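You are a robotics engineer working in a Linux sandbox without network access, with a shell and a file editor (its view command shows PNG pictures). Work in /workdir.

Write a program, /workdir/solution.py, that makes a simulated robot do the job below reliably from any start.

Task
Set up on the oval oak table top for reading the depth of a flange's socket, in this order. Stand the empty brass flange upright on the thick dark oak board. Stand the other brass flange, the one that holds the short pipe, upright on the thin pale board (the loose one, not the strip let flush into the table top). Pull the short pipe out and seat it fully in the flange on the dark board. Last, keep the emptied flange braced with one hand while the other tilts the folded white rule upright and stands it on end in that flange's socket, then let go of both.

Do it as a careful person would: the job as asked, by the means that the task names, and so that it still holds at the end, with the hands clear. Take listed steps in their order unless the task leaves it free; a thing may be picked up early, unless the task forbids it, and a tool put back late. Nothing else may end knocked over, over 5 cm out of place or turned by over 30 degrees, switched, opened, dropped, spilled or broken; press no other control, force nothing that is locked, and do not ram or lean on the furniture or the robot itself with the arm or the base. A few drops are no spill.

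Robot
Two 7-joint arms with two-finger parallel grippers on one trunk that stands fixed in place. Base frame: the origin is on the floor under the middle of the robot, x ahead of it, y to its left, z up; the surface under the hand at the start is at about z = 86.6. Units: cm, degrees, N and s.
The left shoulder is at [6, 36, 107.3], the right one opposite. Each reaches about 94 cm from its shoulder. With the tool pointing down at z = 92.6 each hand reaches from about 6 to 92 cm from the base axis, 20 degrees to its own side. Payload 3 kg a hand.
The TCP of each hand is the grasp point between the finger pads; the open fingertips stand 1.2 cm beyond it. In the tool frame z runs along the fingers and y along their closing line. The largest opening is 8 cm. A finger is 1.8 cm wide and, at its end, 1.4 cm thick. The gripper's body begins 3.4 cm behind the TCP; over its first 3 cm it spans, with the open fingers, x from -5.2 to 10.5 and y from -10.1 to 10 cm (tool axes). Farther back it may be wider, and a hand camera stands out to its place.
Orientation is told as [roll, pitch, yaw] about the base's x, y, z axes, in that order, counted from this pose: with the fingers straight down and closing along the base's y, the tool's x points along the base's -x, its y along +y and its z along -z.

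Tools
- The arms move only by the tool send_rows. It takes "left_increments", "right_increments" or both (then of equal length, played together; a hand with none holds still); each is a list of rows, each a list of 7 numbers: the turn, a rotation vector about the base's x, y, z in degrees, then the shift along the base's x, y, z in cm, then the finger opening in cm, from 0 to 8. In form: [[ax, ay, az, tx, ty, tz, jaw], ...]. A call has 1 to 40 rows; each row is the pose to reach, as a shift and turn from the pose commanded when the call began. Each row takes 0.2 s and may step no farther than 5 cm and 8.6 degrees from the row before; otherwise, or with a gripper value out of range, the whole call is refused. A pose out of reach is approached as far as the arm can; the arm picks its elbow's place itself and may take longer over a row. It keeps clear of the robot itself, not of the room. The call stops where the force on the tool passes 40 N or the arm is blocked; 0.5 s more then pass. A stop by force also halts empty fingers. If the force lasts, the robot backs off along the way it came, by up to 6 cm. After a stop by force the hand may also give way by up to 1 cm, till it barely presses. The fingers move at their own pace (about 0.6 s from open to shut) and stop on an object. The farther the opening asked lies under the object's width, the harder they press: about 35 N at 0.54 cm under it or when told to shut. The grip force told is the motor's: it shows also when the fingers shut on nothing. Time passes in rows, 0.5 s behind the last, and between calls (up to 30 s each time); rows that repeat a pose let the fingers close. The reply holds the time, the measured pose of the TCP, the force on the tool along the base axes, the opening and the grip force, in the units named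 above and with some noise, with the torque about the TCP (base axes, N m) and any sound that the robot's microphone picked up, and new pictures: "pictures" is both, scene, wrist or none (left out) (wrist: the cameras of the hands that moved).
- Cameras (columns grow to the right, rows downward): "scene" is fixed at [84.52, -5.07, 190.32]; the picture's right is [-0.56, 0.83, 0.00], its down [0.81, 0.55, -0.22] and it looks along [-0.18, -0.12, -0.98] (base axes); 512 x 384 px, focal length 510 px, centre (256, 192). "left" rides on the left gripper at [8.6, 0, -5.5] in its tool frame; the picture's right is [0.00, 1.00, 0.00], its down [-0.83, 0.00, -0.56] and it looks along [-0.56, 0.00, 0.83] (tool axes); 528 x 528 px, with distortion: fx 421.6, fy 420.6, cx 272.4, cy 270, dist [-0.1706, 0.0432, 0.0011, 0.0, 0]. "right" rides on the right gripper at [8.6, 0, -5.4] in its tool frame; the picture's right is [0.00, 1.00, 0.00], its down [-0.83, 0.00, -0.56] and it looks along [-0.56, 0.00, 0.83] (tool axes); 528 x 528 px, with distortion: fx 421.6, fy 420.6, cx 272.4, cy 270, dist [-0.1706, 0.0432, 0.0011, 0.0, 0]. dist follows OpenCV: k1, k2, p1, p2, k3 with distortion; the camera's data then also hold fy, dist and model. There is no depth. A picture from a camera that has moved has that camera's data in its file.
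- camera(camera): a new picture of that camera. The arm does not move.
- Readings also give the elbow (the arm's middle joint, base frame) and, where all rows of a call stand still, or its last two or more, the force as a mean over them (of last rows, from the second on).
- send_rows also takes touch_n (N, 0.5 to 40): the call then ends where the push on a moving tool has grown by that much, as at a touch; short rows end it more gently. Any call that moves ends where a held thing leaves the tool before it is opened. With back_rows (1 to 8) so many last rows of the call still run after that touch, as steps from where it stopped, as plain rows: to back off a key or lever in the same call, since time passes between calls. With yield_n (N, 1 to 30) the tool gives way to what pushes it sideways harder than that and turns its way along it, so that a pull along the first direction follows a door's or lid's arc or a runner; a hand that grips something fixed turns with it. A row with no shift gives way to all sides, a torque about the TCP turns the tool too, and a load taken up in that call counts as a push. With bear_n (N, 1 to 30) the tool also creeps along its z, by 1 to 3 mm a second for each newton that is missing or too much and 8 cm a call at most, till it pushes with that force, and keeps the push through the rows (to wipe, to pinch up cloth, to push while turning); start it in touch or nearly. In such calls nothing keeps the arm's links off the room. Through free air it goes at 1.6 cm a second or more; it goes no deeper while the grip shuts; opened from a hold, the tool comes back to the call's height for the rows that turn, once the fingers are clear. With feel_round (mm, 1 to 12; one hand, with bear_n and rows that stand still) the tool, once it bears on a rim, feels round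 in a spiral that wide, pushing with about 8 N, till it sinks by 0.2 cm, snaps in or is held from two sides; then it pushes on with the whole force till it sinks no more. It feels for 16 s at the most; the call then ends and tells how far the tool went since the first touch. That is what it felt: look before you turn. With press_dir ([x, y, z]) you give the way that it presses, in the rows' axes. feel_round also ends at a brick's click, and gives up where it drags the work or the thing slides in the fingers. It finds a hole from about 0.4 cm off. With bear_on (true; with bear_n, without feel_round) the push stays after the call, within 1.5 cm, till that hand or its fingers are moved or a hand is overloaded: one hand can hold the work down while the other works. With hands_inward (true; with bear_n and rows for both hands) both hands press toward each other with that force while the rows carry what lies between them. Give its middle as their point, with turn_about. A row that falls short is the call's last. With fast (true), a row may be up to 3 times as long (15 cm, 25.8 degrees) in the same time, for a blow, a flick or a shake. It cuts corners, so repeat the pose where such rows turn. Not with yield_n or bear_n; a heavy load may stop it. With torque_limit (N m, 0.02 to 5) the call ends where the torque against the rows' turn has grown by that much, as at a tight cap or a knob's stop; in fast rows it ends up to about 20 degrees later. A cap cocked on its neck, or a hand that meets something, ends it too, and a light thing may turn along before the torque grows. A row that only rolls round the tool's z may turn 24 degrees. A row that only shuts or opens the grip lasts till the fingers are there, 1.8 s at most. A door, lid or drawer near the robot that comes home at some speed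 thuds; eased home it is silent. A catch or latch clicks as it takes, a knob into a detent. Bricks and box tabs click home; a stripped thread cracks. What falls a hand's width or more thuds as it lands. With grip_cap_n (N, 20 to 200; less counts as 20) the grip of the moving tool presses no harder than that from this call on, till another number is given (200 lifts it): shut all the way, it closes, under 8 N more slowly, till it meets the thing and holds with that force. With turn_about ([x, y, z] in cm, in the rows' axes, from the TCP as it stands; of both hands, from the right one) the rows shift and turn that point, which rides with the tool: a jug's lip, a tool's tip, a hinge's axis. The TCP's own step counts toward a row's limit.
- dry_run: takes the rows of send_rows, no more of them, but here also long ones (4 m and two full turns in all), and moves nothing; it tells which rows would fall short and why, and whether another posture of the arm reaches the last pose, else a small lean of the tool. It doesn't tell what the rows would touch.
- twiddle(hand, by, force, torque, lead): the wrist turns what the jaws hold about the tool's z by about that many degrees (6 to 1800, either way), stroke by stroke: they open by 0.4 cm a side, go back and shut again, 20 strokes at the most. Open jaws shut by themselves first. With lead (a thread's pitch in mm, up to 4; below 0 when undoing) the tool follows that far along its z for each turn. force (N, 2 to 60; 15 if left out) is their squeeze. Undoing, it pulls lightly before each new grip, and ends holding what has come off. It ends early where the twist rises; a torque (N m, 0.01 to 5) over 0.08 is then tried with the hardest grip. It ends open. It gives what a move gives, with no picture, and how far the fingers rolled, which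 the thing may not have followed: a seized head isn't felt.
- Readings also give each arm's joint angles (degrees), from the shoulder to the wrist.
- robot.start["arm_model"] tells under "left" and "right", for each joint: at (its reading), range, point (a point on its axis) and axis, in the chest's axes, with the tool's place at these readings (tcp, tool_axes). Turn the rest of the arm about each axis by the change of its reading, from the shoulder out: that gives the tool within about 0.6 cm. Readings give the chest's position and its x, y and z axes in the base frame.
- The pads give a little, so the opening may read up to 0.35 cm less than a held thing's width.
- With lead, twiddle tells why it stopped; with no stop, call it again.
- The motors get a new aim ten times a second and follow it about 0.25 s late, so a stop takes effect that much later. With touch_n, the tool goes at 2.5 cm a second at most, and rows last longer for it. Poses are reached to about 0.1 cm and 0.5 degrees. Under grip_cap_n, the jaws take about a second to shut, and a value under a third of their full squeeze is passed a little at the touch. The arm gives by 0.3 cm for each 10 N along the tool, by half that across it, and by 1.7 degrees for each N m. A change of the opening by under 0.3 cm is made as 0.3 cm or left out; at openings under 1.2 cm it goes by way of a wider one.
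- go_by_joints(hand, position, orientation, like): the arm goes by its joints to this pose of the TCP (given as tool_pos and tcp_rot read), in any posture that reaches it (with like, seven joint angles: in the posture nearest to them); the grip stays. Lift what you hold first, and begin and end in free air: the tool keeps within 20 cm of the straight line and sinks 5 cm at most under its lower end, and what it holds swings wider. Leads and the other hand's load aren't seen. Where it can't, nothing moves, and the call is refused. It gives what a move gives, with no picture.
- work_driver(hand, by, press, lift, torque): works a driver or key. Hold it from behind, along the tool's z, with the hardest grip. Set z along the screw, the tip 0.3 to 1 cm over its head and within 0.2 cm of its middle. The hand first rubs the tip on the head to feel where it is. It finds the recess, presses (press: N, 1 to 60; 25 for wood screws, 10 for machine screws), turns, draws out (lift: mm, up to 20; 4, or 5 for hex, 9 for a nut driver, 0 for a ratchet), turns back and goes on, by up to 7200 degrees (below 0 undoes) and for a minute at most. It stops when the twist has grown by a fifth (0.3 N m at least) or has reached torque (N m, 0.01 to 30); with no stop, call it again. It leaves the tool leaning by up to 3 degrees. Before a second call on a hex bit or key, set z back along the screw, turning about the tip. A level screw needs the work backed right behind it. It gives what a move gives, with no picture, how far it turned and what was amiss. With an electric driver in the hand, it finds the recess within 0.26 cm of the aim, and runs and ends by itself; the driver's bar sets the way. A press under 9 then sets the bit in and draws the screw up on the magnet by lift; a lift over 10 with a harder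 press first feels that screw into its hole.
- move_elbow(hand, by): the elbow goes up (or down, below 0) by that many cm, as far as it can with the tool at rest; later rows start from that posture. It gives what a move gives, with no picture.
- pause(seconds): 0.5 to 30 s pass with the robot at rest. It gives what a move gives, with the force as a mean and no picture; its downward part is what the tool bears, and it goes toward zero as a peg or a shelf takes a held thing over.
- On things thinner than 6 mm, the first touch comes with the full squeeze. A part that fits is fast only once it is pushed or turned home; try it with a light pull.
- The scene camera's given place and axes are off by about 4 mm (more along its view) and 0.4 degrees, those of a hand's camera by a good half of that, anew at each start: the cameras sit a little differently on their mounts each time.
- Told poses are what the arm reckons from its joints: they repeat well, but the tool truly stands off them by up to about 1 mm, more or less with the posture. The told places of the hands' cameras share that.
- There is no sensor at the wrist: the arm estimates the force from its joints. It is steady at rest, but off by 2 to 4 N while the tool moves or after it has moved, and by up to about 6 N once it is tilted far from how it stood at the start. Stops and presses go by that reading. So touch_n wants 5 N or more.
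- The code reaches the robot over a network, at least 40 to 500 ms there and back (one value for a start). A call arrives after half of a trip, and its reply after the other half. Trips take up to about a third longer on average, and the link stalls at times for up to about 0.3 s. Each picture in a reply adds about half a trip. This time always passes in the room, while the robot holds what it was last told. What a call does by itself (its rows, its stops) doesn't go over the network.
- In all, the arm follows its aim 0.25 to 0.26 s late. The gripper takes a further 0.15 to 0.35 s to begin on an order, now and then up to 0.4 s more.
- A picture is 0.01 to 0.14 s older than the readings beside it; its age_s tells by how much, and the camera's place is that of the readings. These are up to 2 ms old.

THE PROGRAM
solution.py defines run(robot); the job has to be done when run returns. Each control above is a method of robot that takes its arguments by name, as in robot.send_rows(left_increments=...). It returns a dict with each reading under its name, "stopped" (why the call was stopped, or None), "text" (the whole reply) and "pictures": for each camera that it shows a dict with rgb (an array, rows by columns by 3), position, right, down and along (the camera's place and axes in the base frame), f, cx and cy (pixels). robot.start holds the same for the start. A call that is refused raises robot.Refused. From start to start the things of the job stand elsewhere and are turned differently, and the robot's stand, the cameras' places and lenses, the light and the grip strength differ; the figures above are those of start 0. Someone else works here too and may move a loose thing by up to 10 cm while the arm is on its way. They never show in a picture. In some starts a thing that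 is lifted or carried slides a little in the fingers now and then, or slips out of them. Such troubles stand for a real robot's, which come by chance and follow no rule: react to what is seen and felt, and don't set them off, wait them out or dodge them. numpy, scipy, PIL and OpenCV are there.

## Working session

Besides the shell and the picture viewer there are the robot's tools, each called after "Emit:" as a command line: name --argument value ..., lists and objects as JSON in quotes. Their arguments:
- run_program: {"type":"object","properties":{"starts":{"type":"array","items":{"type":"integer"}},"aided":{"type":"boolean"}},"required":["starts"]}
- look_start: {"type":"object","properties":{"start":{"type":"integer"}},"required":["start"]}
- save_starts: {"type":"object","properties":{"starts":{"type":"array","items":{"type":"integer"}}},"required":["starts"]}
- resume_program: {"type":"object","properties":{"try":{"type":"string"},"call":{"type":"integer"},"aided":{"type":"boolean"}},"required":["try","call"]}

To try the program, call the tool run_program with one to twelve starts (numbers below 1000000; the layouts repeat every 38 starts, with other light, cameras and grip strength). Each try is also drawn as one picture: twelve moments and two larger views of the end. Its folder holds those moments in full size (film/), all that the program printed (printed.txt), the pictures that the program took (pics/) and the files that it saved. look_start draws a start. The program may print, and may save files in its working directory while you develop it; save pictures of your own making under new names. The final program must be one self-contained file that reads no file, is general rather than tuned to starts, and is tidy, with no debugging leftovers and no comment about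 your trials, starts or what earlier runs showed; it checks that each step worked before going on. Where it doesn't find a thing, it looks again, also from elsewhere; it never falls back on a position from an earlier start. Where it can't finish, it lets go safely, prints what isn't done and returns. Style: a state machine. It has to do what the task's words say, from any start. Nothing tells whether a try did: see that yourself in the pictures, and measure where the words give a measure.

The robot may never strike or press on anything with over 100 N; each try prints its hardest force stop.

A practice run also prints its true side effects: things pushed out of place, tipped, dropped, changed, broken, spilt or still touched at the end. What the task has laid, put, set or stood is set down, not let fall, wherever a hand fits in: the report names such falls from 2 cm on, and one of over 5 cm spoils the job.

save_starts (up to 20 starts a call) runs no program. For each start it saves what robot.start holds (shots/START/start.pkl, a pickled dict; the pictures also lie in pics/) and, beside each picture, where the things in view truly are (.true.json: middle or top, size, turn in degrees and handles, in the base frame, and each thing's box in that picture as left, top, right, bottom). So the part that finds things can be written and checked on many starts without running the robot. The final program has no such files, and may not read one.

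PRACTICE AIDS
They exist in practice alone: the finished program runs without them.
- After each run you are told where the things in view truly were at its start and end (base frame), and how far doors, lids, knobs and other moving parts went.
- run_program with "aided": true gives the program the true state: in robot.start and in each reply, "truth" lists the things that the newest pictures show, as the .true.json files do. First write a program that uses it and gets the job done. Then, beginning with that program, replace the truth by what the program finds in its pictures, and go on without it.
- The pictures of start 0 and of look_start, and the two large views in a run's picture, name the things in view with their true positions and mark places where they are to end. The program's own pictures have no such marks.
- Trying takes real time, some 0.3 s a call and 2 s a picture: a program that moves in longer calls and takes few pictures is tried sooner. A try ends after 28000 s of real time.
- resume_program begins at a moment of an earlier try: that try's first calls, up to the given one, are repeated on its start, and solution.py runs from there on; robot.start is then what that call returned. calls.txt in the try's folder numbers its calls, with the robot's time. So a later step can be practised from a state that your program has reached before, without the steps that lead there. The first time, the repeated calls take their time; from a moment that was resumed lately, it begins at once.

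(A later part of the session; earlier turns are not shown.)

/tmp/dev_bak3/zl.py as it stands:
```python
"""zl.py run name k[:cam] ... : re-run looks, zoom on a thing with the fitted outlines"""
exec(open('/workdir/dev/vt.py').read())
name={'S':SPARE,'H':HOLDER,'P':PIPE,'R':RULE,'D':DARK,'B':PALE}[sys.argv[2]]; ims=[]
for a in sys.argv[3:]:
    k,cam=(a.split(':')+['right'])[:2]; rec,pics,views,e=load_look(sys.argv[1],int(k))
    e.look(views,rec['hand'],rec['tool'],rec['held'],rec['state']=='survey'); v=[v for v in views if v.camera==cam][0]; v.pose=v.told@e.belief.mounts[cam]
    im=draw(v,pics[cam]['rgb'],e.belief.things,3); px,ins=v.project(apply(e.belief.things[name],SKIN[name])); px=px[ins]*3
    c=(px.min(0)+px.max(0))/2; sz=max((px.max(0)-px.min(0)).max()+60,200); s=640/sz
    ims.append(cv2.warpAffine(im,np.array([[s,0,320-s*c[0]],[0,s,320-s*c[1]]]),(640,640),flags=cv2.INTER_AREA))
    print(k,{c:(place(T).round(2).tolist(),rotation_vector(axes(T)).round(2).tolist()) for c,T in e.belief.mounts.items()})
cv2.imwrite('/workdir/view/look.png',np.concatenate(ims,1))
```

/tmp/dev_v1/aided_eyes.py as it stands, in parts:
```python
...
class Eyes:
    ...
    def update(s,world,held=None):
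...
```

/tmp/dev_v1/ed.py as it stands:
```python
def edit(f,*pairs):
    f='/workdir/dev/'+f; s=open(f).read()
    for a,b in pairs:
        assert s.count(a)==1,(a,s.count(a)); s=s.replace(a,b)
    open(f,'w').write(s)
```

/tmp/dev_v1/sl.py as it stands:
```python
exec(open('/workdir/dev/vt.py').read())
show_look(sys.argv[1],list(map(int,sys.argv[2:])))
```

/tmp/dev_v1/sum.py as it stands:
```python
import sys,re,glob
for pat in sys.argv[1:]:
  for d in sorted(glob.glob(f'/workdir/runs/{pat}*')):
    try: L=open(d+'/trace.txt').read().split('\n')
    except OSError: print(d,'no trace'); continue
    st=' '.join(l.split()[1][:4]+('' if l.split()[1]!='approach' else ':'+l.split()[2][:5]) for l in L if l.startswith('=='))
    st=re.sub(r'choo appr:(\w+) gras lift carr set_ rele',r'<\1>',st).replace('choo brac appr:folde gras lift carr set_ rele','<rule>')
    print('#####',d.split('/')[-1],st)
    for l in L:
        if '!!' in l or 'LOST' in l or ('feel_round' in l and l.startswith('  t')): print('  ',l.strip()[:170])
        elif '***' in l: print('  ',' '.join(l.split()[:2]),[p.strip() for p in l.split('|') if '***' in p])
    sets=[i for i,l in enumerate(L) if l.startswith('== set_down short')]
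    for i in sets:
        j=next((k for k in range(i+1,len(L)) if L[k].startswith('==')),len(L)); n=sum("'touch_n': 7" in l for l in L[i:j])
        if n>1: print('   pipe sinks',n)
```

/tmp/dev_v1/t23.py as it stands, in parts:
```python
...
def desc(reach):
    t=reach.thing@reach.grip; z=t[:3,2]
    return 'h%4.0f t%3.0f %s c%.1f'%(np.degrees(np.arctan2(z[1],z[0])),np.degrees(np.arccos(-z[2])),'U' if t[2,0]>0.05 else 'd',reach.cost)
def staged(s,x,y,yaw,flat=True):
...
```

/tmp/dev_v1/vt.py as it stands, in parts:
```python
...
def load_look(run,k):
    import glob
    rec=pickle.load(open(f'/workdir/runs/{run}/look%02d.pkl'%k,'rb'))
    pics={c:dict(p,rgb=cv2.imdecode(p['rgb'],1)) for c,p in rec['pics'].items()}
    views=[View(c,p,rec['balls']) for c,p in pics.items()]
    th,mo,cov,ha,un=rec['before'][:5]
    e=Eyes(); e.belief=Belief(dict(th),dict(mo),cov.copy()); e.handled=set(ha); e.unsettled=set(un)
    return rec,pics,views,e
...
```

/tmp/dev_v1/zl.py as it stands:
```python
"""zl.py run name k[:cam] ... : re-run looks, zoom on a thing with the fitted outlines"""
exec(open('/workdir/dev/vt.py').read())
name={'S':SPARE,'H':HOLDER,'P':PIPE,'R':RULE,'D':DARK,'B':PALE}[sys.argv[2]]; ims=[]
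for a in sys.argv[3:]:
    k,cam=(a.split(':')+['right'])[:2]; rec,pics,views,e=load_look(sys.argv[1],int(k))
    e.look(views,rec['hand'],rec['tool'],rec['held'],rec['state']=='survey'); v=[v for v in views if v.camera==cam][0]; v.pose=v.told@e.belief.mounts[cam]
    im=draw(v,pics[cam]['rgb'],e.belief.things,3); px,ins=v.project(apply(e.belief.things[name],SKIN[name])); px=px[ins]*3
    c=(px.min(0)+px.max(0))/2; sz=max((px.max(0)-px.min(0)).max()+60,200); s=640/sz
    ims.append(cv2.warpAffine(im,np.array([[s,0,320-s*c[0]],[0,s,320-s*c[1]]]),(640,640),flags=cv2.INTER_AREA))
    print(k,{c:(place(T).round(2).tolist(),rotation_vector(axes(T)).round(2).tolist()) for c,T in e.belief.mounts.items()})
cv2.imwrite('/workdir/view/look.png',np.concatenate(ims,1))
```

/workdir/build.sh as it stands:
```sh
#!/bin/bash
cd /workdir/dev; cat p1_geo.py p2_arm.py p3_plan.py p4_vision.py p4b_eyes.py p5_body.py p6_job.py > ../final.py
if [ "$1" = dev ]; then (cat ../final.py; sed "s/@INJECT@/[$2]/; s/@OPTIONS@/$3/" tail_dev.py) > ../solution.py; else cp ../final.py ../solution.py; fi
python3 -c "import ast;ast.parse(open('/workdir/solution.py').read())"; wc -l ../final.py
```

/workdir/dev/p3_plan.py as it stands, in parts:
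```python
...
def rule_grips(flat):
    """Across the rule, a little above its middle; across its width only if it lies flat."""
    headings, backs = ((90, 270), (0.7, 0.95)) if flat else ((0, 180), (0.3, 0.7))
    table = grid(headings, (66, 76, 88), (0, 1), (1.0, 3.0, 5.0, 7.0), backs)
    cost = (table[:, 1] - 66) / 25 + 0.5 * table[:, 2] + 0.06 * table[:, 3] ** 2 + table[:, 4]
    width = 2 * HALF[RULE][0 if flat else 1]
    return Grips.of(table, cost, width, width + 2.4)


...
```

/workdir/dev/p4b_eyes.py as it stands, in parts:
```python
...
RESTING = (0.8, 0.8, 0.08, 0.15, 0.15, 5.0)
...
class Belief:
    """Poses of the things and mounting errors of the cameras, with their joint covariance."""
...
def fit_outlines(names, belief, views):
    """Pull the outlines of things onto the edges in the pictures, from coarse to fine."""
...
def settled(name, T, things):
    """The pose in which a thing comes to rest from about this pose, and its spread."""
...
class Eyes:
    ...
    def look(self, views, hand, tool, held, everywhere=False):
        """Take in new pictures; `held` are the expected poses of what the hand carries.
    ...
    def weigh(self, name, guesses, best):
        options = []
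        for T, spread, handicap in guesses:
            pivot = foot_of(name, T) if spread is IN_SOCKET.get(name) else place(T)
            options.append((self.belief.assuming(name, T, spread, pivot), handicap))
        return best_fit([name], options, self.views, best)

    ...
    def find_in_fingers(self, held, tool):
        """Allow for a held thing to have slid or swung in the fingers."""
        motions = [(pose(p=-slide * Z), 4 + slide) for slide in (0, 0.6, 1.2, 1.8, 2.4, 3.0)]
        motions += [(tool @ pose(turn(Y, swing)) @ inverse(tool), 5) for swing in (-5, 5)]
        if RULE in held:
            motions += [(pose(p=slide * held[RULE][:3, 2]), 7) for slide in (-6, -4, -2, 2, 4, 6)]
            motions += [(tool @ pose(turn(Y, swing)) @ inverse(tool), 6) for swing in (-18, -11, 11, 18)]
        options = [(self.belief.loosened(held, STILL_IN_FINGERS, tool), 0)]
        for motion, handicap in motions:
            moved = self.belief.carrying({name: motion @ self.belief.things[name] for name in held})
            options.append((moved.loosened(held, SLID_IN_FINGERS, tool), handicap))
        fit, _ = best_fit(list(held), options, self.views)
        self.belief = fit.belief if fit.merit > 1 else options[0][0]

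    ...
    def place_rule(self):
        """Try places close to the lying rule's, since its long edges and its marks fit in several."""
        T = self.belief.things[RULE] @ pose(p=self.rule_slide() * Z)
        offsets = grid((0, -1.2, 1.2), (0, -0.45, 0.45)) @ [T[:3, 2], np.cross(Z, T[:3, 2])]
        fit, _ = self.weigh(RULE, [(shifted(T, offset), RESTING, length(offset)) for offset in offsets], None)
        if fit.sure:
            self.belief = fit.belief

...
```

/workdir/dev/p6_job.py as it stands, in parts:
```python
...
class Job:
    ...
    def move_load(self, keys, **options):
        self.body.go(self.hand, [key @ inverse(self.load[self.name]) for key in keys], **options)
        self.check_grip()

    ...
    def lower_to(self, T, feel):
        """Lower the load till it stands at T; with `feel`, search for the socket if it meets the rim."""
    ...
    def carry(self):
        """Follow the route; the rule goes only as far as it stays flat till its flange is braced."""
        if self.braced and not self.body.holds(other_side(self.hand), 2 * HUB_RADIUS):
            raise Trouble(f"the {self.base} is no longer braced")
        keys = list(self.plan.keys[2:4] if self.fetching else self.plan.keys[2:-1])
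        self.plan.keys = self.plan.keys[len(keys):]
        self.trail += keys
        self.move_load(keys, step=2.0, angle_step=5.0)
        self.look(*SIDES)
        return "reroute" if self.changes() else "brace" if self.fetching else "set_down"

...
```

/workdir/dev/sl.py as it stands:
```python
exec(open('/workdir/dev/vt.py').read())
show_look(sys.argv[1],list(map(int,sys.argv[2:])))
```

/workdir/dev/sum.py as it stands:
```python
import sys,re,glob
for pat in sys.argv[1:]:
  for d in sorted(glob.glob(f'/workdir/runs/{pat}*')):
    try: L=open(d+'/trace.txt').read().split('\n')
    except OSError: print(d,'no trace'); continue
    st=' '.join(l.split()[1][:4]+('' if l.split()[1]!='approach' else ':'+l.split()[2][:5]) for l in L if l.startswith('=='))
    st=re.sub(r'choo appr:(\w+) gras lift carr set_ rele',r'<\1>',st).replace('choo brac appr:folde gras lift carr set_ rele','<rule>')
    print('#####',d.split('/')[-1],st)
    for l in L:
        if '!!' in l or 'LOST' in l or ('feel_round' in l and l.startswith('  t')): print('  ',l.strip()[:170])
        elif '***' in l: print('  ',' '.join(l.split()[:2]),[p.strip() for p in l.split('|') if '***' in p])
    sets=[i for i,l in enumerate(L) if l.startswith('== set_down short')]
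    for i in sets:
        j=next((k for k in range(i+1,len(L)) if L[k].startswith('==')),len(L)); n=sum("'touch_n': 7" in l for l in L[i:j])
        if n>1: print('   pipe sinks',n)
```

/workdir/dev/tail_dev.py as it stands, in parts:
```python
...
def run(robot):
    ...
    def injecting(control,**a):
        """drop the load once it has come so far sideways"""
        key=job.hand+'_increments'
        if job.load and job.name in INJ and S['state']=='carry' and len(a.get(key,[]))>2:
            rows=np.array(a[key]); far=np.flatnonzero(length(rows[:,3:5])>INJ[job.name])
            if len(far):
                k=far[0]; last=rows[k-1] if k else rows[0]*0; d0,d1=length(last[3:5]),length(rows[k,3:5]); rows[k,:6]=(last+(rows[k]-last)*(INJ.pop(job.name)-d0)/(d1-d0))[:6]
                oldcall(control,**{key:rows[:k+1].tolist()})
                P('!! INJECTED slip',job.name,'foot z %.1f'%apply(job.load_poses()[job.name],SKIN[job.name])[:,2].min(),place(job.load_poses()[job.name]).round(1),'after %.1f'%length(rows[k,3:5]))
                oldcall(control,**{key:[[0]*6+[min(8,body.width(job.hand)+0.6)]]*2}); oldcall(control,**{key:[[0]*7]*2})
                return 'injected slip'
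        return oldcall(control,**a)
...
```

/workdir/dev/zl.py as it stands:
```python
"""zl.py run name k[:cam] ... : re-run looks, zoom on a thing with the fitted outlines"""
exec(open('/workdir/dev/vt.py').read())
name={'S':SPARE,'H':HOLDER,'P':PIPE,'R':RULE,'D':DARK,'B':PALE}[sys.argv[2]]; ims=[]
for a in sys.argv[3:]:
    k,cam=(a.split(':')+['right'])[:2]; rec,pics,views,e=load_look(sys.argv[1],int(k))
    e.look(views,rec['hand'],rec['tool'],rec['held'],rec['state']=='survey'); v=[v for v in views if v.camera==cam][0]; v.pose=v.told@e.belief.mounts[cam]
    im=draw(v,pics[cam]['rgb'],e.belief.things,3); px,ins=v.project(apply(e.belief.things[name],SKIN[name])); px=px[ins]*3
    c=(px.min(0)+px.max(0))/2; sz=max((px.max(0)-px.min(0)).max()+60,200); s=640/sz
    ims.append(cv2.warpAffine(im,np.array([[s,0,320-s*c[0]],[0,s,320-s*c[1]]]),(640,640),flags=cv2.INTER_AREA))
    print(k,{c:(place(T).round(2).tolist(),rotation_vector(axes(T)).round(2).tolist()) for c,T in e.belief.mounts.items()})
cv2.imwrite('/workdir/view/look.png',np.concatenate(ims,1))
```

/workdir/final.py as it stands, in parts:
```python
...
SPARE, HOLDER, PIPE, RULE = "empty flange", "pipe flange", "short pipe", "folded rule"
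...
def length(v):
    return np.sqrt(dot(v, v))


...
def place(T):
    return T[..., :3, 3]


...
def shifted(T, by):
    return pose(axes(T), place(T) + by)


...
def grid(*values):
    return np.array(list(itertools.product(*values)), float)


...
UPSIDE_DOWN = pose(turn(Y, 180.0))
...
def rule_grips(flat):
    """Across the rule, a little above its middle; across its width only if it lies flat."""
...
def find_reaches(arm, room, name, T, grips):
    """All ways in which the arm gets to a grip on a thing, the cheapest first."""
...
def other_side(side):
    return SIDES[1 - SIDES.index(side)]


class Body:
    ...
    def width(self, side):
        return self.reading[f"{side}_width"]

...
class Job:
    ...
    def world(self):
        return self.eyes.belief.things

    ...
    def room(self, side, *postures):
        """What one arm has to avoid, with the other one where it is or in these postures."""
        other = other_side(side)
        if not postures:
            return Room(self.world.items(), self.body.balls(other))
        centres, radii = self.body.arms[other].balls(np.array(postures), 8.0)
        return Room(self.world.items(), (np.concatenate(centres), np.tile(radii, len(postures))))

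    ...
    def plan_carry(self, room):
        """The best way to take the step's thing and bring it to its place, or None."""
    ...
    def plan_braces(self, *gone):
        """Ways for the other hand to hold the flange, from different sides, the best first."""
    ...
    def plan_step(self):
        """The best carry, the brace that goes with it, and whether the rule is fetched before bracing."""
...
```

```bash
cd /workdir; python3 - <<'E'
exec(open('/workdir/dev/ed.py').read())
edit('p4b_eyes.py',
('for slide in (-6, -4, -2, 2, 4, 6)]','for slide in (-10, -8, -6, -4, -2, 2, 4, 6)]'))
edit('p6_job.py',
('''        self.move_load(keys, step=2.0, angle_step=5.0)
        self.lower_to(end, feel=False)''','''        self.move_load(keys, step=2.0, angle_step=5.0, touch_n=18)
        self.lower_to(end, feel=False)'''))
edit('tail_dev.py',
("oldcall(control,**{key:[[0]*6+[min(8,body.width(job.hand)+0.6)]]*2}); oldcall(control,**{key:[[0]*7]*2})",
 "oldcall(control,**{key:[[0]*6+[min(8,body.width(job.hand)+1.5)]]*2}); body.jaw[job.hand]=min(8,body.width(job.hand)); oldcall(control,**{key:[[0,0,0,0,0,k+1,body.jaw[job.hand]] for k in range(4)]})"))
E
awk 'length>115{print FILENAME": "FNR}' dev/p*.py; ./build.sh dev "(PIPE,6,26),(RULE,4,22)" ""
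```

```text
1931 ../final.py
```

Emit:
run_program --starts '[401]' --aided true

```text
start 401: the program ran to its end; ended at 662 s after 201 calls; force stops 0; side effects: none; picture: runs/030_start401/film.png
truly, at the start (base frame, cm): spare flange middle [91.2, -26.6, 93.6], turned 114.0 degrees; dark oak sample middle [76.3, -40.2, 92.3], turned -124.0 degrees; pipe flange middle [87.5, 0.0, 93.6], turned -105.0 degrees; thin test board middle [64.3, -4.9, 91.0], turned -45.0 degrees; short pipe middle [87.5, 0.0, 97.1], turned -125.0 degrees; spare flange socket top [91.2, -26.6, 91.2], turned 102.0 degrees; folding rule middle [67.9, -30.6, 92.1], turned 35.0 degrees; flange socket top [87.5, 0.0, 91.3], turned -135.0 degrees; wireless charger middle [75.3, 12.0, 88.5], turned -143.0 degrees; foam mounting pad middle [75.2, 12.0, 87.2], turned -143.0 degrees
truly, at the end (base frame, cm): spare flange middle [76.3, -40.3, 97.4], turned 116.0 degrees; dark oak sample middle [76.3, -40.2, 92.3], turned -124.0 degrees; pipe flange middle [64.3, -5.0, 94.8], turned -105.0 degrees; thin test board middle [64.3, -4.9, 91.0], turned -45.0 degrees; short pipe middle [76.2, -40.2, 100.9], turned -124.0 degrees; spare flange socket top [76.3, -40.3, 95.0], turned 104.0 degrees; folding rule middle [68.4, -21.7, 91.3], turned 51.0 degrees; flange socket top [64.3, -5.0, 92.5], turned -135.0 degrees; wireless charger middle [75.3, 12.0, 88.5], turned -143.0 degrees; foam mounting pad middle [75.2, 12.0, 87.2], turned -143.0 degrees; paint brush middle [59.0, 47.0, 86.8], turned 45.0 degrees
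carry: the right hand stopped in row 5 (right hand): the held thing left the tool; the commanded pose is now the measured one
grasp: the empty flange is not where it was
carry: the right hand injected slip
carry: the right hand injected slip
choose: no way found to move the folded rule
choose: no way found to move the folded rule
choose: no way found to move the folded rule
choose: no way found to move the folded rule
choose: no way found to move the folded rule
choose: no way found to move the folded rule
choose: no way found to move the folded rule
Not done: the folded rule is not seen standing in the pipe flange.
cpu 480 s, 311 MB, 53 looks
```

```bash
cd /workdir; export OMP_NUM_THREADS=1 OPENBLAS_NUM_THREADS=1; python3 dev/sum.py 030_start401 | cut -c1-300; grep "look" runs/030_start401/trace.txt | tail -10 | head -4| cut -c1-250; cat dev/t24.py; python3 dev/sl.py 030_start401 46
```

```text
##### 030_start401 surv choo appr:empty gras lift carr reco surv choo appr:empty gras reco surv <empty> <pipe> choo appr:short gras lift carr reco surv <short> surv choo brac appr:folde gras lift carr reco surv choo draw reco surv choo reco surv choo reco surv choo reco surv choo reco surv choo reco
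   !! TROUBLE the right hand stopped in row 5 (right hand): the held thing left the tool; the commanded pose is now the measured one
   !! TROUBLE the empty flange is not where it was
   !! INJECTED slip short pipe foot z 103.3 [ 70.3 -22.7 109.1] after 18.5
   !! TROUBLE the right hand injected slip
   !! INJECTED slip folded rule foot z 96.0 [ 73.3 -19.2 105.2] after 11.3
   !! TROUBLE the right hand injected slip
   !! TROUBLE no way found to move the folded rule
   !! TROUBLE no way found to move the folded rule
   !! TROUBLE no way found to move the folded rule
   !! TROUBLE no way found to move the folded rule
   !! TROUBLE no way found to move the folded rule
   !! TROUBLE no way found to move the folded rule
   !! TROUBLE no way found to move the folded rule
     look 43 ['s', 'r']  | empty 14/17 e0.19 | hold 21/23 e0.12 (0.03 0.02 -0.12 tilt 0.8/0) | dark 21/21 e0.22 | tube 13/14 e0.13 | pale 18/18 e0.10 | rule 32/32 e0.29 (0.09 -0.14 -0.24 tilt 90.3/90)
     look 44 ['s', 'r']  | empty 14/17 e0.19 | hold 18/20 e0.10 (0.03 0.02 -0.09 tilt 0.8/0) | dark 23/23 e0.20 | tube 13/14 e0.12 | pale 13/13 e0.08 | rule 21/27 e0.27 (0.09 -0.13 -0.22 tilt 90.3/90)
     look 45 ['s', 'r', 'l']  | empty 45/52 e0.17 | hold 60/72 e0.15 (0.06 0.00 -0.14 tilt 0.8/0) | dark 75/76 e0.21 | tube 35/45 e0.12 | pale 43/55 e0.13 | rule 79/87 e0.23 (0.06 -0.07 -0.21 tilt 90.2/90)
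     look 46 ['s', 'r', 'l']  | empty 45/52 e0.18 | hold 60/73 e0.16 (0.07 0.00 -0.15 tilt 0.7/0) | dark 75/76 e0.23 | tube 36/44 e0.13 | pale 45/55 e0.14 | rule 80/87 e0.25 (0.08 -0.07 -0.22 tilt 90.2/90)
"""offline: coverage of fallen rule poses"""
src=open('/workdir/dev/t23.py').read(); exec(src[:src.index("if __name__")])
def sample(seed):
    rng=np.random.default_rng(seed); s=int(rng.integers(38))
    while True:
        job=staged(s,0,0,0); P=place(job.world[PALE]); 
        x,y,yaw=P[0]+rng.uniform(-6,26),P[1]+rng.uniform(-32,8),rng.uniform(0,180)
        job=staged(s,x,y,yaw); W=job.world
        pts=apply(W[RULE],grid((0,),(0,),np.linspace(-11.75,11.75,25)))
        if min(distance_to(n,W[n],pts).min() for n in W if n!=RULE)>1.8: return s,x,y,yaw,job
if sys.argv[0].endswith('t24.py'):
  for seed in range(int(sys.argv[1]),int(sys.argv[2])):
    s,x,y,yaw,job=sample(seed); t=time.time(); arm=job.body.arms['right']; P=place(job.world[PALE])
    rel=(yaw-arm.heading_to(np.array([x,y,0]))+90)%180-90; dist=math.hypot(x-6,y+36)
    gap=min(distance_to(n,job.world[n],apply(job.world[RULE],SKIN[RULE])).min() for n in job.world if n!=RULE)
    try: st=job.choose(); r='%s %s %s c%.1f'%(st,job.hand,desc(job.plan.reach),job.plan.cost) if job.plan else st
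    except Trouble as e: r='FAIL'
    print(seed,'s%d %.0f %.0f yaw %.0f | d %.0f rel %.0f gap %.1f |'%(s,x,y,yaw,dist,rel,gap),r,'%.0fs'%(time.time()-t),flush=True)
```

View /workdir/view/look.png

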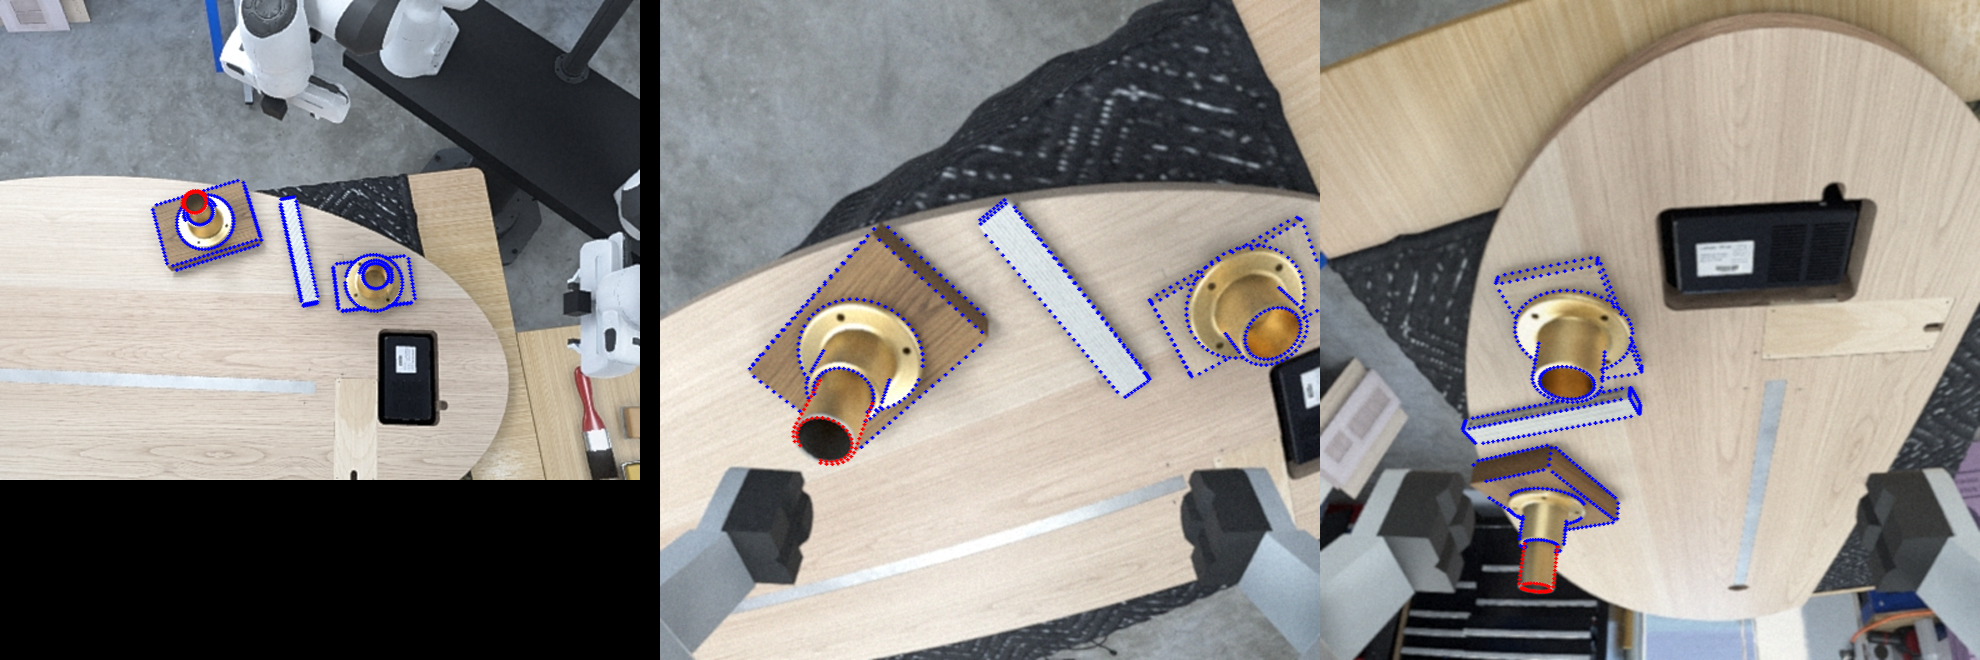

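```bash
cd /workdir; export OMP_NUM_THREADS=1 OPENBLAS_NUM_THREADS=1; cat dev/t23.py; cat dev/t26.py | head -30
```

```text
"""offline: the 1009 case in detail"""
exec(open('/workdir/dev/vt.py').read())
for f in ('p5_body','p6_job'): exec(open(f'/workdir/dev/{f}.py').read())
class Fake:
    class Refused(Exception): pass
def setq(job,side,q):
    r=job.body.reading; r[side+'_joint angles']=list(q); r[side+'_tool_pos'],r[side+'_tcp_rot']=to_told(job.body.arms[side].chain(np.array(q))[0])
def desc(reach):
    t=reach.thing@reach.grip; z=t[:3,2]
    return 'h%4.0f t%3.0f %s c%.1f'%(np.degrees(np.arctan2(z[1],z[0])),np.degrees(np.arccos(-z[2])),'U' if t[2,0]>0.05 else 'd',reach.cost)
def staged(s,x,y,yaw,flat=True):
    d,T=TR.load(s); W=world_of(T); rb=Fake(); rb.start=d
    job=Job(rb); job.body.swing=lambda side,q:setq(job,side,q)
    job.inland=np.linspace(*[foot_of(n,W[n]) for n in FLANGES],7)
    for n,b in STEPS[:3]: W[n]=seat(n,b,W[b])
    W[RULE]=pose(turn(Z,float(yaw))@turn(Y,90.)@turn(Z,90.*flat),[x,y,TABLE_Z+(0.85 if flat else 1.7)])
    job.eyes.belief.things.update(W); job.eyes.zero_end=lambda: -W[RULE][:3,2]
    for side in SIDES: setq(job,side,job.lookouts[0][side])
    return job
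if __name__=='__main__' and sys.argv[0].endswith('t23.py'):
    job=staged(1009%38,78.4,-8.0,54); print({n:place(T) for n,T in job.world.items()})
    job.name,job.base=RULE,HOLDER; job.grips=rule_grips(True)
    for job.hand in ('right','left'):
        arm=job.body.arms[job.hand]; waiting=job.room(job.hand,job.lookouts[0][other_side(job.hand)]); T=job.world[RULE]
        print(job.hand,[desc(b) for b in job.plan_braces()],[desc(b) for b in job.plan_braces(RULE)])
        for end in (T,T@UPSIDE_DOWN):
            r=find_reaches(arm,waiting,RULE,end,job.grips); print('  end',end[:3,2],len(r),[desc(x) for x in r[:5]])
        p=job.plan_carry(waiting); print('  no brace',p and (p.cost,desc(p.reach)))
        t=time.time(); p=job.plan_step(); print('  step',p[0] and p[0].cost,time.time()-t)
"""offline: draw near until a plan exists"""
kind=sys_kind=__import__('sys').argv[1]
src=open('/workdir/dev/t24.py' if kind=='rule' else '/workdir/dev/t25.py').read(); exec(src[:src.index("if sys.argv[0]")])
for seed in map(int,sys.argv[2:]):
    s,x,y,yaw,job=sample(seed); t=time.time(); out='%d s%d %.0f %.0f yaw %.0f'%(seed,s,x,y,yaw)
    try:
        for k in range(5):
            st=job.choose(); out+=' | %s %s %s c%.1f'%(st,job.hand[0],desc(job.plan.reach),job.plan.cost)
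            if st!='draw_near': break
            job.travel(job.hand,job.plan.reach.perch); job.travel(job.hand,job.lookouts[0][job.hand])
            job.world[job.name]=job.plan.keys[-1]; out+=' -> %s'%place(job.plan.keys[-1])[:2].round(0)
    except Trouble as e: out+=' FAIL %s'%e
    print(out,'%.0fs'%(time.time()-t),flush=True)
```

```bash
cd /workdir; export OMP_NUM_THREADS=1 OPENBLAS_NUM_THREADS=1; cat > dev/t27.py <<'E'
"""offline: plan from a recorded look: t27.py run k dz..."""
src=open('/workdir/dev/t23.py').read(); exec(src[:src.index("if __name__")])
run,k=sys.argv[1],int(sys.argv[2]); s=int(run.split('start')[1])%38
for dz in map(float,sys.argv[3:]):
    job=staged(s,0,0,0); rec=load_look(run,k)[0]; job.world.update({n:shifted(T,dz*Z) for n,T in rec['after'].items()})
    print('dz',dz,{n:place(T) for n,T in job.world.items()})
    job.name,job.base=RULE,HOLDER; job.grips=rule_grips(abs(job.world[RULE][2,1])>0.7)
    for job.hand in ('right','left'):
        arm=job.body.arms[job.hand]; waiting=job.room(job.hand,job.lookouts[0][other_side(job.hand)]); T=job.world[RULE]
        print(job.hand,[desc(b) for b in job.plan_braces()],[desc(b) for b in job.plan_braces(RULE)])
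        for end in (T,T@UPSIDE_DOWN):
            r=find_reaches(arm,waiting,RULE,end,job.grips); print('  end',end[:3,2],len(r),[desc(x) for x in r[:5]])
        p=job.plan_carry(waiting); print('  no brace',p and (p.cost,desc(p.reach)))
        t=time.time(); p=job.plan_step(); print('  step',p[0] and (p[0].cost,desc(p[0].reach),p[2]),time.time()-t)
E
python3 dev/t27.py 030_start401 46 0 > /tmp/a.txt & python3 dev/t27.py 030_start401 46 0.2 > /tmp/b.txt; wait; cat /tmp/a.txt /tmp/b.txt; grep -n "== draw" -B6 runs/030_start401/trace.txt | cut -c1-250;  grep -n "== draw" -A22 runs/030_start401/trace.txt | cut -c1-200 | tail -12
```

```text
dz 0.0 {'empty flange': array([ 76.31, -40.47,  97.4 ]), 'pipe flange': array([64.37, -5.  , 94.69]), 'short pipe': array([ 76.22, -40.32, 100.9 ]), 'dark board': array([ 76.28, -40.39,  92.22]), 'pale board': array([64.35, -4.94, 90.91]), 'folded rule': array([ 68.48, -21.77,  91.12])}
right ['h-118 t 76 U c2.1', 'h -88 t 75 U c3.2', 'h -58 t 75 U c3.1', 'h -12 t 75 U c3.1'] ['h-118 t 76 U c2.1', 'h -88 t 75 U c3.2', 'h -58 t 75 U c3.1', 'h -12 t 75 U c3.1']
  end [ 0.63  0.77 -0.  ] 0 []
  end [-0.63 -0.77  0.  ] 0 []
  no brace None
  step None 24.573284149169922
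left ['h  48 t 76 U c1.6', 'h  78 t 76 U c3.4', 'h   3 t 75 U c3.2', 'h -27 t 75 U c3.1'] ['h  48 t 76 U c1.6', 'h  78 t 76 U c3.4', 'h   3 t 75 U c3.2', 'h -27 t 75 U c3.1']
  end [ 0.63  0.77 -0.  ] 0 []
  end [-0.63 -0.77  0.  ] 0 []
  no brace None
  step None 27.65516948699951
dz 0.2 {'empty flange': array([ 76.31, -40.47,  97.6 ]), 'pipe flange': array([64.37, -5.  , 94.89]), 'short pipe': array([ 76.22, -40.32, 101.1 ]), 'dark board': array([ 76.28, -40.39,  92.42]), 'pale board': array([64.35, -4.94, 91.11]), 'folded rule': array([ 68.48, -21.77,  91.32])}
right ['h-118 t 76 U c2.1', 'h -88 t 75 U c3.2', 'h -58 t 75 U c3.1', 'h -12 t 75 U c3.1'] ['h-118 t 76 U c2.1', 'h -88 t 75 U c3.2', 'h -58 t 75 U c3.1', 'h -12 t 75 U c3.1']
  end [ 0.63  0.77 -0.  ] 44 ['h-111 t 15 U c1.4', 'h-111 t 15 U c1.5', 'h-111 t 15 U c1.5', 'h-111 t 15 U c1.8', 'h -64 t  5 d c1.9']
  end [-0.63 -0.77  0.  ] 75 ['h -18 t  5 d c2.5', 'h -18 t  5 d c2.5', 'h -18 t  5 d c2.5', 'h -18 t  5 d c2.6', 'h  32 t 15 d c2.6']
  no brace (np.float64(5.087574383500178), 'h-111 t 15 U c1.4')
  step (np.float64(5.223355957404718), 'h-111 t 15 U c1.5', False) 3.8658249378204346
left ['h  48 t 76 U c1.6', 'h  78 t 76 U c3.4', 'h   3 t 75 U c3.2', 'h -27 t 75 U c3.1'] ['h  48 t 76 U c1.6', 'h  78 t 76 U c3.4', 'h   3 t 75 U c3.2', 'h -27 t 75 U c3.1']
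  end [ 0.63  0.77 -0.  ] 0 []
  end [-0.63 -0.77  0.  ] 0 []
  no brace None
  step None 30.387380361557007
289-  t345.4 go_by_joints right 0  [56.99, -31.05, 130.02] F [-0.7, -0.2, 0.7] w 7.99 0.0  
290-  t346.2 go_by_joints right 0  [56.99, -31.03, 130.04] F [-0.9, -0.3, 0.5] w 7.99 0.0  
291-  t347.1 send_rows right 1  [56.99, -31.03, 130.03] F [-1.0, -0.3, 0.5] w 7.99 0.1  
292-       again folded rule found  7.0s
293-     look 41 ['s', 'r', 'l']  | empty 45/52 e0.17 | hold 61/73 e0.13 (0.02 0.03 -0.13 tilt 0.7/0) | dark 74/76 e0.22 | tube 37/46 e0.13 | pale 44/55 e0.11 | rule 76/89 e0.31 (0.10 -0.14 -0.25 tilt 90.3/90)
294-== choose folded rule right cpu 72
295:== draw_near folded rule right cpu 124
306-     look 44 ['s', 'r']  | empty 14/17 e0.19 | hold 18/20 e0.10 (0.03 0.02 -0.09 tilt 0.8/0) | dark 23/23 e0.20 | tube 13/14 e0.12 | pale 13/13 e0.08 | rule 21/27 e0.27 (0.09 -0.13 -0.22 tilt 90.3
307-  t394.6 send_rows right 5 {'touch_n': 7} [75.42, -17.67, 93.28] F [0.3, 1.4, 1.2] w 0.0 31.3 stopped in row 5 (right hand): the force on the tool changed by as much as was asked; the commanded po
308-  t400.7 send_rows right 27 {'bear_n': 10} [68.63, -21.58, 93.27] F [1.3, 2.9, 10.2] w 0.0 31.1  
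309-       truth folded rule [68.5, -21.6, 91.2] 51.0 90 [90.4, 92.1] in hand [0.1 0.  2.1]
310-== recover folded rule right cpu 126
311-  t402.8 pause right 0  [68.63, -21.58, 93.27] F [1.3, 2.9, 10.7] w 0.0 31.6  
312-  t406.9 send_rows right 17  [68.41, -21.72, 105.19] F [-1.1, 0.6, -0.8] w 0.0 30.8  
313-       truth folded rule [68.4, -21.7, 91.3] 51.0 90 [90.4, 92.1] in hand [-0.   0.  13.9]
314-  t408.5 send_rows right 5  [68.42, -21.74, 115.94] F [-0.3, 1.0, 0.8] w 0.0 30.9  
315-  t410.1 send_rows right 2  [68.42, -21.74, 115.94] F [-0.3, 1.3, 0.9] w 7.99 0.1  
316-  t411.2 send_rows left 2  [55.98, 25.0, 124.02] F [-0.2, 1.8, 1.0] w 7.99 0.1  
317-== survey folded rule right cpu 126
```

```bash
cd /workdir; export OMP_NUM_THREADS=1 OPENBLAS_NUM_THREADS=1; python3 - <<'E'
exec(open('/workdir/dev/ed.py').read())
edit('p4b_eyes.py',
('''        offsets = grid((0, -1.2, 1.2), (0, -0.45, 0.45)) @ [T[:3, 2], np.cross(Z, T[:3, 2])]
        fit, _ = self.weigh(RULE, [(shifted(T, offset), RESTING, length(offset)) for offset in offsets], None)
''','''        level, _ = settled(RULE, T, self.belief.things)
        offsets = grid((0, -1.2, 1.2), (0, -0.45, 0.45)) @ [T[:3, 2], np.cross(Z, T[:3, 2])]
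        fit, _ = self.weigh(RULE, [(shifted(start, offset), RESTING, handicap + length(offset))
                                   for start, handicap in ((level, 0), (T, 6)) for offset in offsets], None)
'''))
edit('p3_plan.py',
('((90, 270), (0.7, 0.95)) if flat','((90, 270), (0.7, 0.95, 1.25)) if flat'),
('''0.06 * table[:, 3] ** 2 + table[:, 4]
''','''0.06 * table[:, 3] ** 2 + table[:, 4]
    cost += 5 * (table[:, 4] > 1)
'''))
E
cat > dev/t28.py <<'E'
"""re-run recorded looks in a chain from look k0; print the rule's roll and error"""
exec(open('/workdir/dev/vt.py').read())
run=sys.argv[1]
for k in map(int,sys.argv[2:]):
    rec,pics,views,e=load_look(run,k); e.look(views,rec['hand'],rec['tool'],rec['held'],rec['state']=='survey')
    for tag,T in (('old',rec['after'].get(RULE)),('new',e.belief.things.get(RULE))):
        if T is not None: print(run,k,rec['state'],tag,'up',T[2,:3],'err',place(T)-rec['truth']['folding rule']['centre'],rec['truth']['folding rule']['foot_top_z'],fit_outlines([RULE],Belief({**e.belief.things,RULE:T},e.belief.mounts,e.belief.covariance),views).merit)
E
python3 dev/t28.py 030_start401 41 45; grep -h "again folded rule found" -A1 runs/029_start40[0236]/trace.txt runs/017_start103/trace.txt | grep "'l'\]" | cut -c1-14,140-250; python3 dev/t27.py 030_start401 46 0 | grep -v "^left\|^right"
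```

```text
030_start401 41 survey old up [-0.07  1.   -0.01] err [ 0.1  -0.14 -0.21] [90.4, 92.1] 35.949999999999996
030_start401 41 survey new up [-0.07  1.   -0.01] err [ 0.1  -0.14 -0.21] [90.4, 92.1] 35.949999999999996
030_start401 45 survey old up [-0.08  1.   -0.  ] err [ 0.06 -0.07 -0.17] [90.4, 92.1] 38.85
030_start401 45 survey new up [-0.08  1.   -0.  ] err [ 0.06 -0.07 -0.17] [90.4, 92.1] 38.85
     look 0 ['0.20
     look 5 ['pale 41/51 e0.11 | rule 23/34 e0.67
     look 23 [-0.15 0.04 -0.05 tilt 0.5/0) | pale 32/37 e0.34 | rule 20/34 e0.32
     look 34 [pale 46/56 e0.20 | rule 67/83 e0.26 (0.10 -0.12 -0.20 tilt 89.6/90)
     look 0 ['0.09
     look 0 ['0.05
     look 33 [ale 50/55 e0.24 | rule 65/84 e0.25 (0.02 0.03 -0.25 tilt 89.5/90)
     look 0 ['0.48
     look 0 ['0.26
     look 26 [ pale 46/51 e0.21 | rule 74/84 e0.28 (-0.10 -0.25 -0.10 tilt 90.0/0)
dz 0.0 {'empty flange': array([ 76.31, -40.47,  97.4 ]), 'pipe flange': array([64.37, -5.  , 94.69]), 'short pipe': array([ 76.22, -40.32, 100.9 ]), 'dark board': array([ 76.28, -40.39,  92.22]), 'pale board': array([64.35, -4.94, 90.91]), 'folded rule': array([ 68.48, -21.77,  91.12])}
  end [ 0.63  0.77 -0.  ] 44 ['h-111 t 15 U c6.7', 'h-111 t 15 U c6.8', 'h-111 t 15 U c6.8', 'h-111 t 15 U c7.1', 'h -64 t  5 d c7.2']
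  end [-0.63 -0.77  0.  ] 75 ['h  32 t 15 d c7.5', 'h  32 t 15 d c7.5', 'h  32 t 15 d c7.6', 'h -18 t  5 d c7.7', 'h  40 t 24 d c7.7']
  no brace (np.float64(10.3988571645873), 'h-111 t 15 U c6.7')
  step (np.float64(10.524454896906217), 'h-111 t 15 U c6.8', False) 5.711414098739624
  end [ 0.63  0.77 -0.  ] 0 []
  end [-0.63 -0.77  0.  ] 0 []
  no brace None
  step None 27.772496700286865
```

```bash
cd /workdir; export OMP_NUM_THREADS=1 OPENBLAS_NUM_THREADS=1; cat > /tmp/x.py <<'E'
exec(open('/workdir/dev/vt.py').read())
for run,k in (('030_start401',45),('029_start400',34),('029_start402',33),('029_start403',33),('017_start103',26)):
  try:
    rec,pics,views,e=load_look(run,k); e.look(views,rec.get('hand','right'),rec['tool'],rec['held'],True)
  except Exception as x: print(run,x); continue
  T=e.belief.things[RULE]; level,_=settled(RULE,T,e.belief.things); print(run,T[2,:3],place(T),place(level))
  for start in (T,level):
    for off in (0,-.2,.2):
        f,_=e.weigh(RULE,[(shifted(start,off*np.cross(Z,T[:3,2])),RESTING,0)],None); U=f.belief.things[RULE]
        print('  ',round(f.merit,1),sum(f.matches),len(f.matches),U[2,:3],place(U)-rec['truth']['folding rule']['centre'])
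E
python3 /tmp/x.py; python3 dev/zl.py 030_start401 R 45:right 45:left 45:scene
```

```text
030_start401 [-0.08  1.   -0.  ] [ 68.46 -21.77  91.13] [ 68.46 -21.77  91.25]
   37.8 77 87 [-0.08  1.   -0.  ] [ 0.07 -0.06 -0.18]
   37.8 77 87 [-0.08  1.   -0.  ] [ 0.07 -0.06 -0.18]
   37.8 77 87 [-0.08  1.   -0.  ] [ 0.07 -0.06 -0.18]
   30.8 70 87 [-0.  1. -0.] [ 0.02 -0.01 -0.11]
   30.8 70 87 [-0.  1. -0.] [ 0.02 -0.01 -0.11]
   30.8 70 87 [-0.  1. -0.] [ 0.02 -0.01 -0.11]
029_start400 [0. 1. 0.] [ 61.7  -27.1   91.19] [ 61.7  -27.1   91.25]
   25.6 63 83 [0. 1. 0.] [ 0.1  -0.1  -0.03]
   25.6 63 83 [0. 1. 0.] [ 0.1  -0.1  -0.03]
   25.6 63 83 [0. 1. 0.] [ 0.1  -0.11 -0.03]
   26.6 64 83 [0. 1. 0.] [ 0.1 -0.1  0. ]
   26.6 64 83 [0. 1. 0.] [ 0.1 -0.1  0. ]
   26.6 64 83 [0. 1. 0.] [ 0.1 -0.1  0. ]
029_start402 [-1.  0.  0.] [ 59.   -21.99  92.09] [ 59.   -21.99  92.1 ]
   14.9 32 38 [-1.  0.  0.] [-0.    0.1  -0.02]
   14.9 32 38 [-1.  0.  0.] [ 0.    0.1  -0.02]
   13.9 31 38 [-1.  0.  0.] [-0.01  0.09 -0.02]
   14.9 32 38 [-1.  0.  0.] [-0.    0.11 -0.01]
   14.9 32 38 [-1.  0.  0.] [ 0.01  0.11 -0.01]
   14.9 32 38 [-1.  0.  0.] [-0.    0.1  -0.01]
029_start403 [0. 1. 0.] [ 56.55 -18.69  91.21] [ 56.55 -18.69  91.25]
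   25.2 63 84 [0. 1. 0.] [ 0.03  0.04 -0.1 ]
   24.2 62 84 [0. 1. 0.] [ 0.03  0.04 -0.11]
   25.2 63 84 [0. 1. 0.] [ 0.03  0.04 -0.1 ]
   24.2 62 84 [0. 1. 0.] [ 0.03  0.04 -0.08]
   24.2 62 84 [0. 1. 0.] [ 0.03  0.05 -0.08]
   24.2 62 84 [0. 1. 0.] [ 0.03  0.04 -0.08]
017_start103 [-1. -0. -0.] [ 71.41 -32.45  92.05] [ 71.41 -32.45  92.1 ]
   37.2 75 84 [-1. -0. -0.] [-0.08 -0.26 -0.08]
   37.2 75 84 [-1. -0. -0.] [-0.07 -0.26 -0.08]
   37.2 75 84 [-1. -0. -0.] [-0.08 -0.26 -0.08]
   37.2 75 84 [-1. -0. -0.] [-0.09 -0.25 -0.05]
   36.2 74 84 [-1. -0. -0.] [-0.09 -0.25 -0.05]
   36.2 74 84 [-1. -0. -0.] [-0.09 -0.25 -0.04]
45 {'scene': ([0.07, 0.18, -0.16], [-0.1, -0.01, 0.36]), 'left': ([-0.05, 0.19, -0.11], [-0.08, -0.13, -0.04]), 'right': ([0.08, 0.23, -0.57], [-0.01, -0.12, 0.17])}
45 {'scene': ([0.07, 0.18, -0.16], [-0.1, -0.01, 0.36]), 'left': ([-0.05, 0.19, -0.11], [-0.08, -0.13, -0.04]), 'right': ([0.08, 0.23, -0.57], [-0.01, -0.12, 0.17])}
45 {'scene': ([0.07, 0.18, -0.16], [-0.1, -0.01, 0.36]), 'left': ([-0.05, 0.19, -0.11], [-0.08, -0.13, -0.04]), 'right': ([0.08, 0.23, -0.57], [-0.01, -0.12, 0.17])}
```

View /workdir/view/look.png

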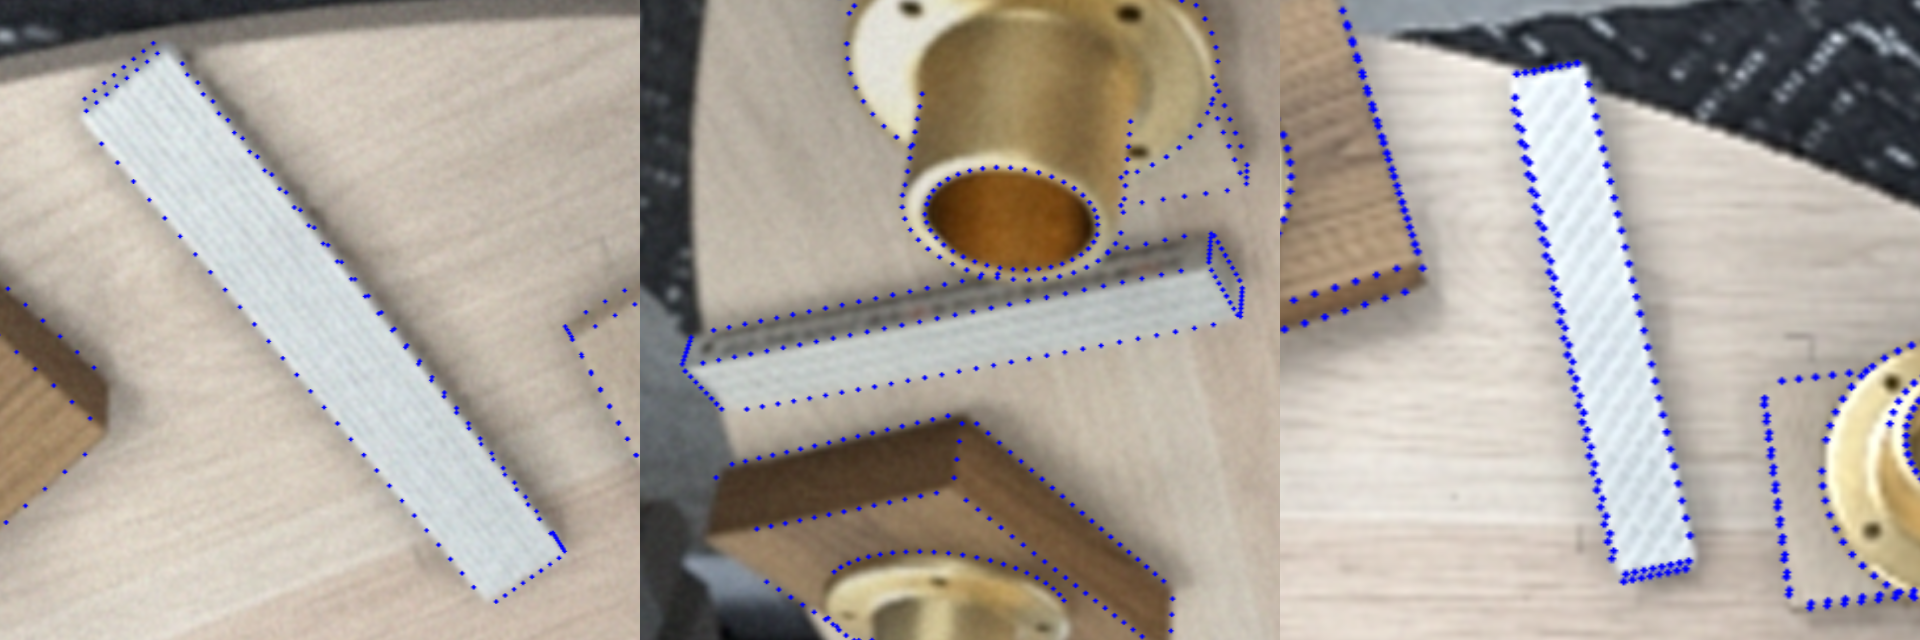

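```bash
cd /workdir; export OMP_NUM_THREADS=1 OPENBLAS_NUM_THREADS=1; sed -i 's/((level, 0), (T, 6))/((level, 0), (T, 12))/' dev/p4b_eyes.py; python3 dev/t28.py 030_start401 41 45; python3 dev/rp.py '024_*' -q; awk 'length>115{print FILENAME": "FNR}' dev/p*.py;  ./build.sh dev "(PIPE,6,26),(RULE,4,22)" ""
```

```text
030_start401 41 survey old up [-0.07  1.   -0.01] err [ 0.1  -0.14 -0.21] [90.4, 92.1] 35.949999999999996
030_start401 41 survey new up [-0.  1. -0.] err [ 0.05 -0.08 -0.11] [90.4, 92.1] 30.1
030_start401 45 survey old up [-0.08  1.   -0.  ] err [ 0.06 -0.07 -0.17] [90.4, 92.1] 39.85
030_start401 45 survey new up [-0.  1. -0.] err [-0.02 -0.04 -0.1 ] [90.4, 92.1] 33.85
{} err 0.147  support 0.900 rel rms [0.06 0.09 0.08] bad 17 again 70
board z error quantiles [-0.16 -0.12 -0.07 -0.04 -0.  ]
1934 ../final.py
```

Emit:
run_program --starts '[401]' --aided true

```text
start 401: the program ran to its end; ended at 392 s after 164 calls; force stops 0; side effects: none; picture: runs/031_start401/film.png
truly, at the start (base frame, cm): spare flange middle [91.2, -26.6, 93.6], turned 114.0 degrees; dark oak sample middle [76.3, -40.2, 92.3], turned -124.0 degrees; pipe flange middle [87.5, 0.0, 93.6], turned -105.0 degrees; thin test board middle [64.3, -4.9, 91.0], turned -45.0 degrees; short pipe middle [87.5, 0.0, 97.1], turned -125.0 degrees; spare flange socket top [91.2, -26.6, 91.2], turned 102.0 degrees; folding rule middle [67.9, -30.6, 92.1], turned 35.0 degrees; flange socket top [87.5, 0.0, 91.3], turned -135.0 degrees; wireless charger middle [75.3, 12.0, 88.5], turned -143.0 degrees; foam mounting pad middle [75.2, 12.0, 87.2], turned -143.0 degrees
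truly, at the end (base frame, cm): spare flange middle [76.3, -40.2, 97.4], turned 114.0 degrees; dark oak sample middle [76.3, -40.2, 92.3], turned -124.0 degrees; pipe flange middle [64.2, -4.9, 94.8], turned -106.0 degrees; thin test board middle [64.4, -5.0, 91.0], turned -45.0 degrees; short pipe middle [76.3, -40.2, 100.9], turned -126.0 degrees; folding rule middle [64.2, -4.7, 104.2], turned -157.0 degrees; flange socket top [64.2, -4.9, 92.5], turned -136.0 degrees; wireless charger middle [75.3, 12.0, 88.5], turned -143.0 degrees; foam mounting pad middle [75.2, 12.0, 87.2], turned -143.0 degrees; paint brush middle [59.0, 47.0, 86.8], turned 45.0 degrees
carry: the right hand injected slip
carry: the right hand injected slip
All four steps are done.
cpu 85 s, 281 MB, 46 looks
```

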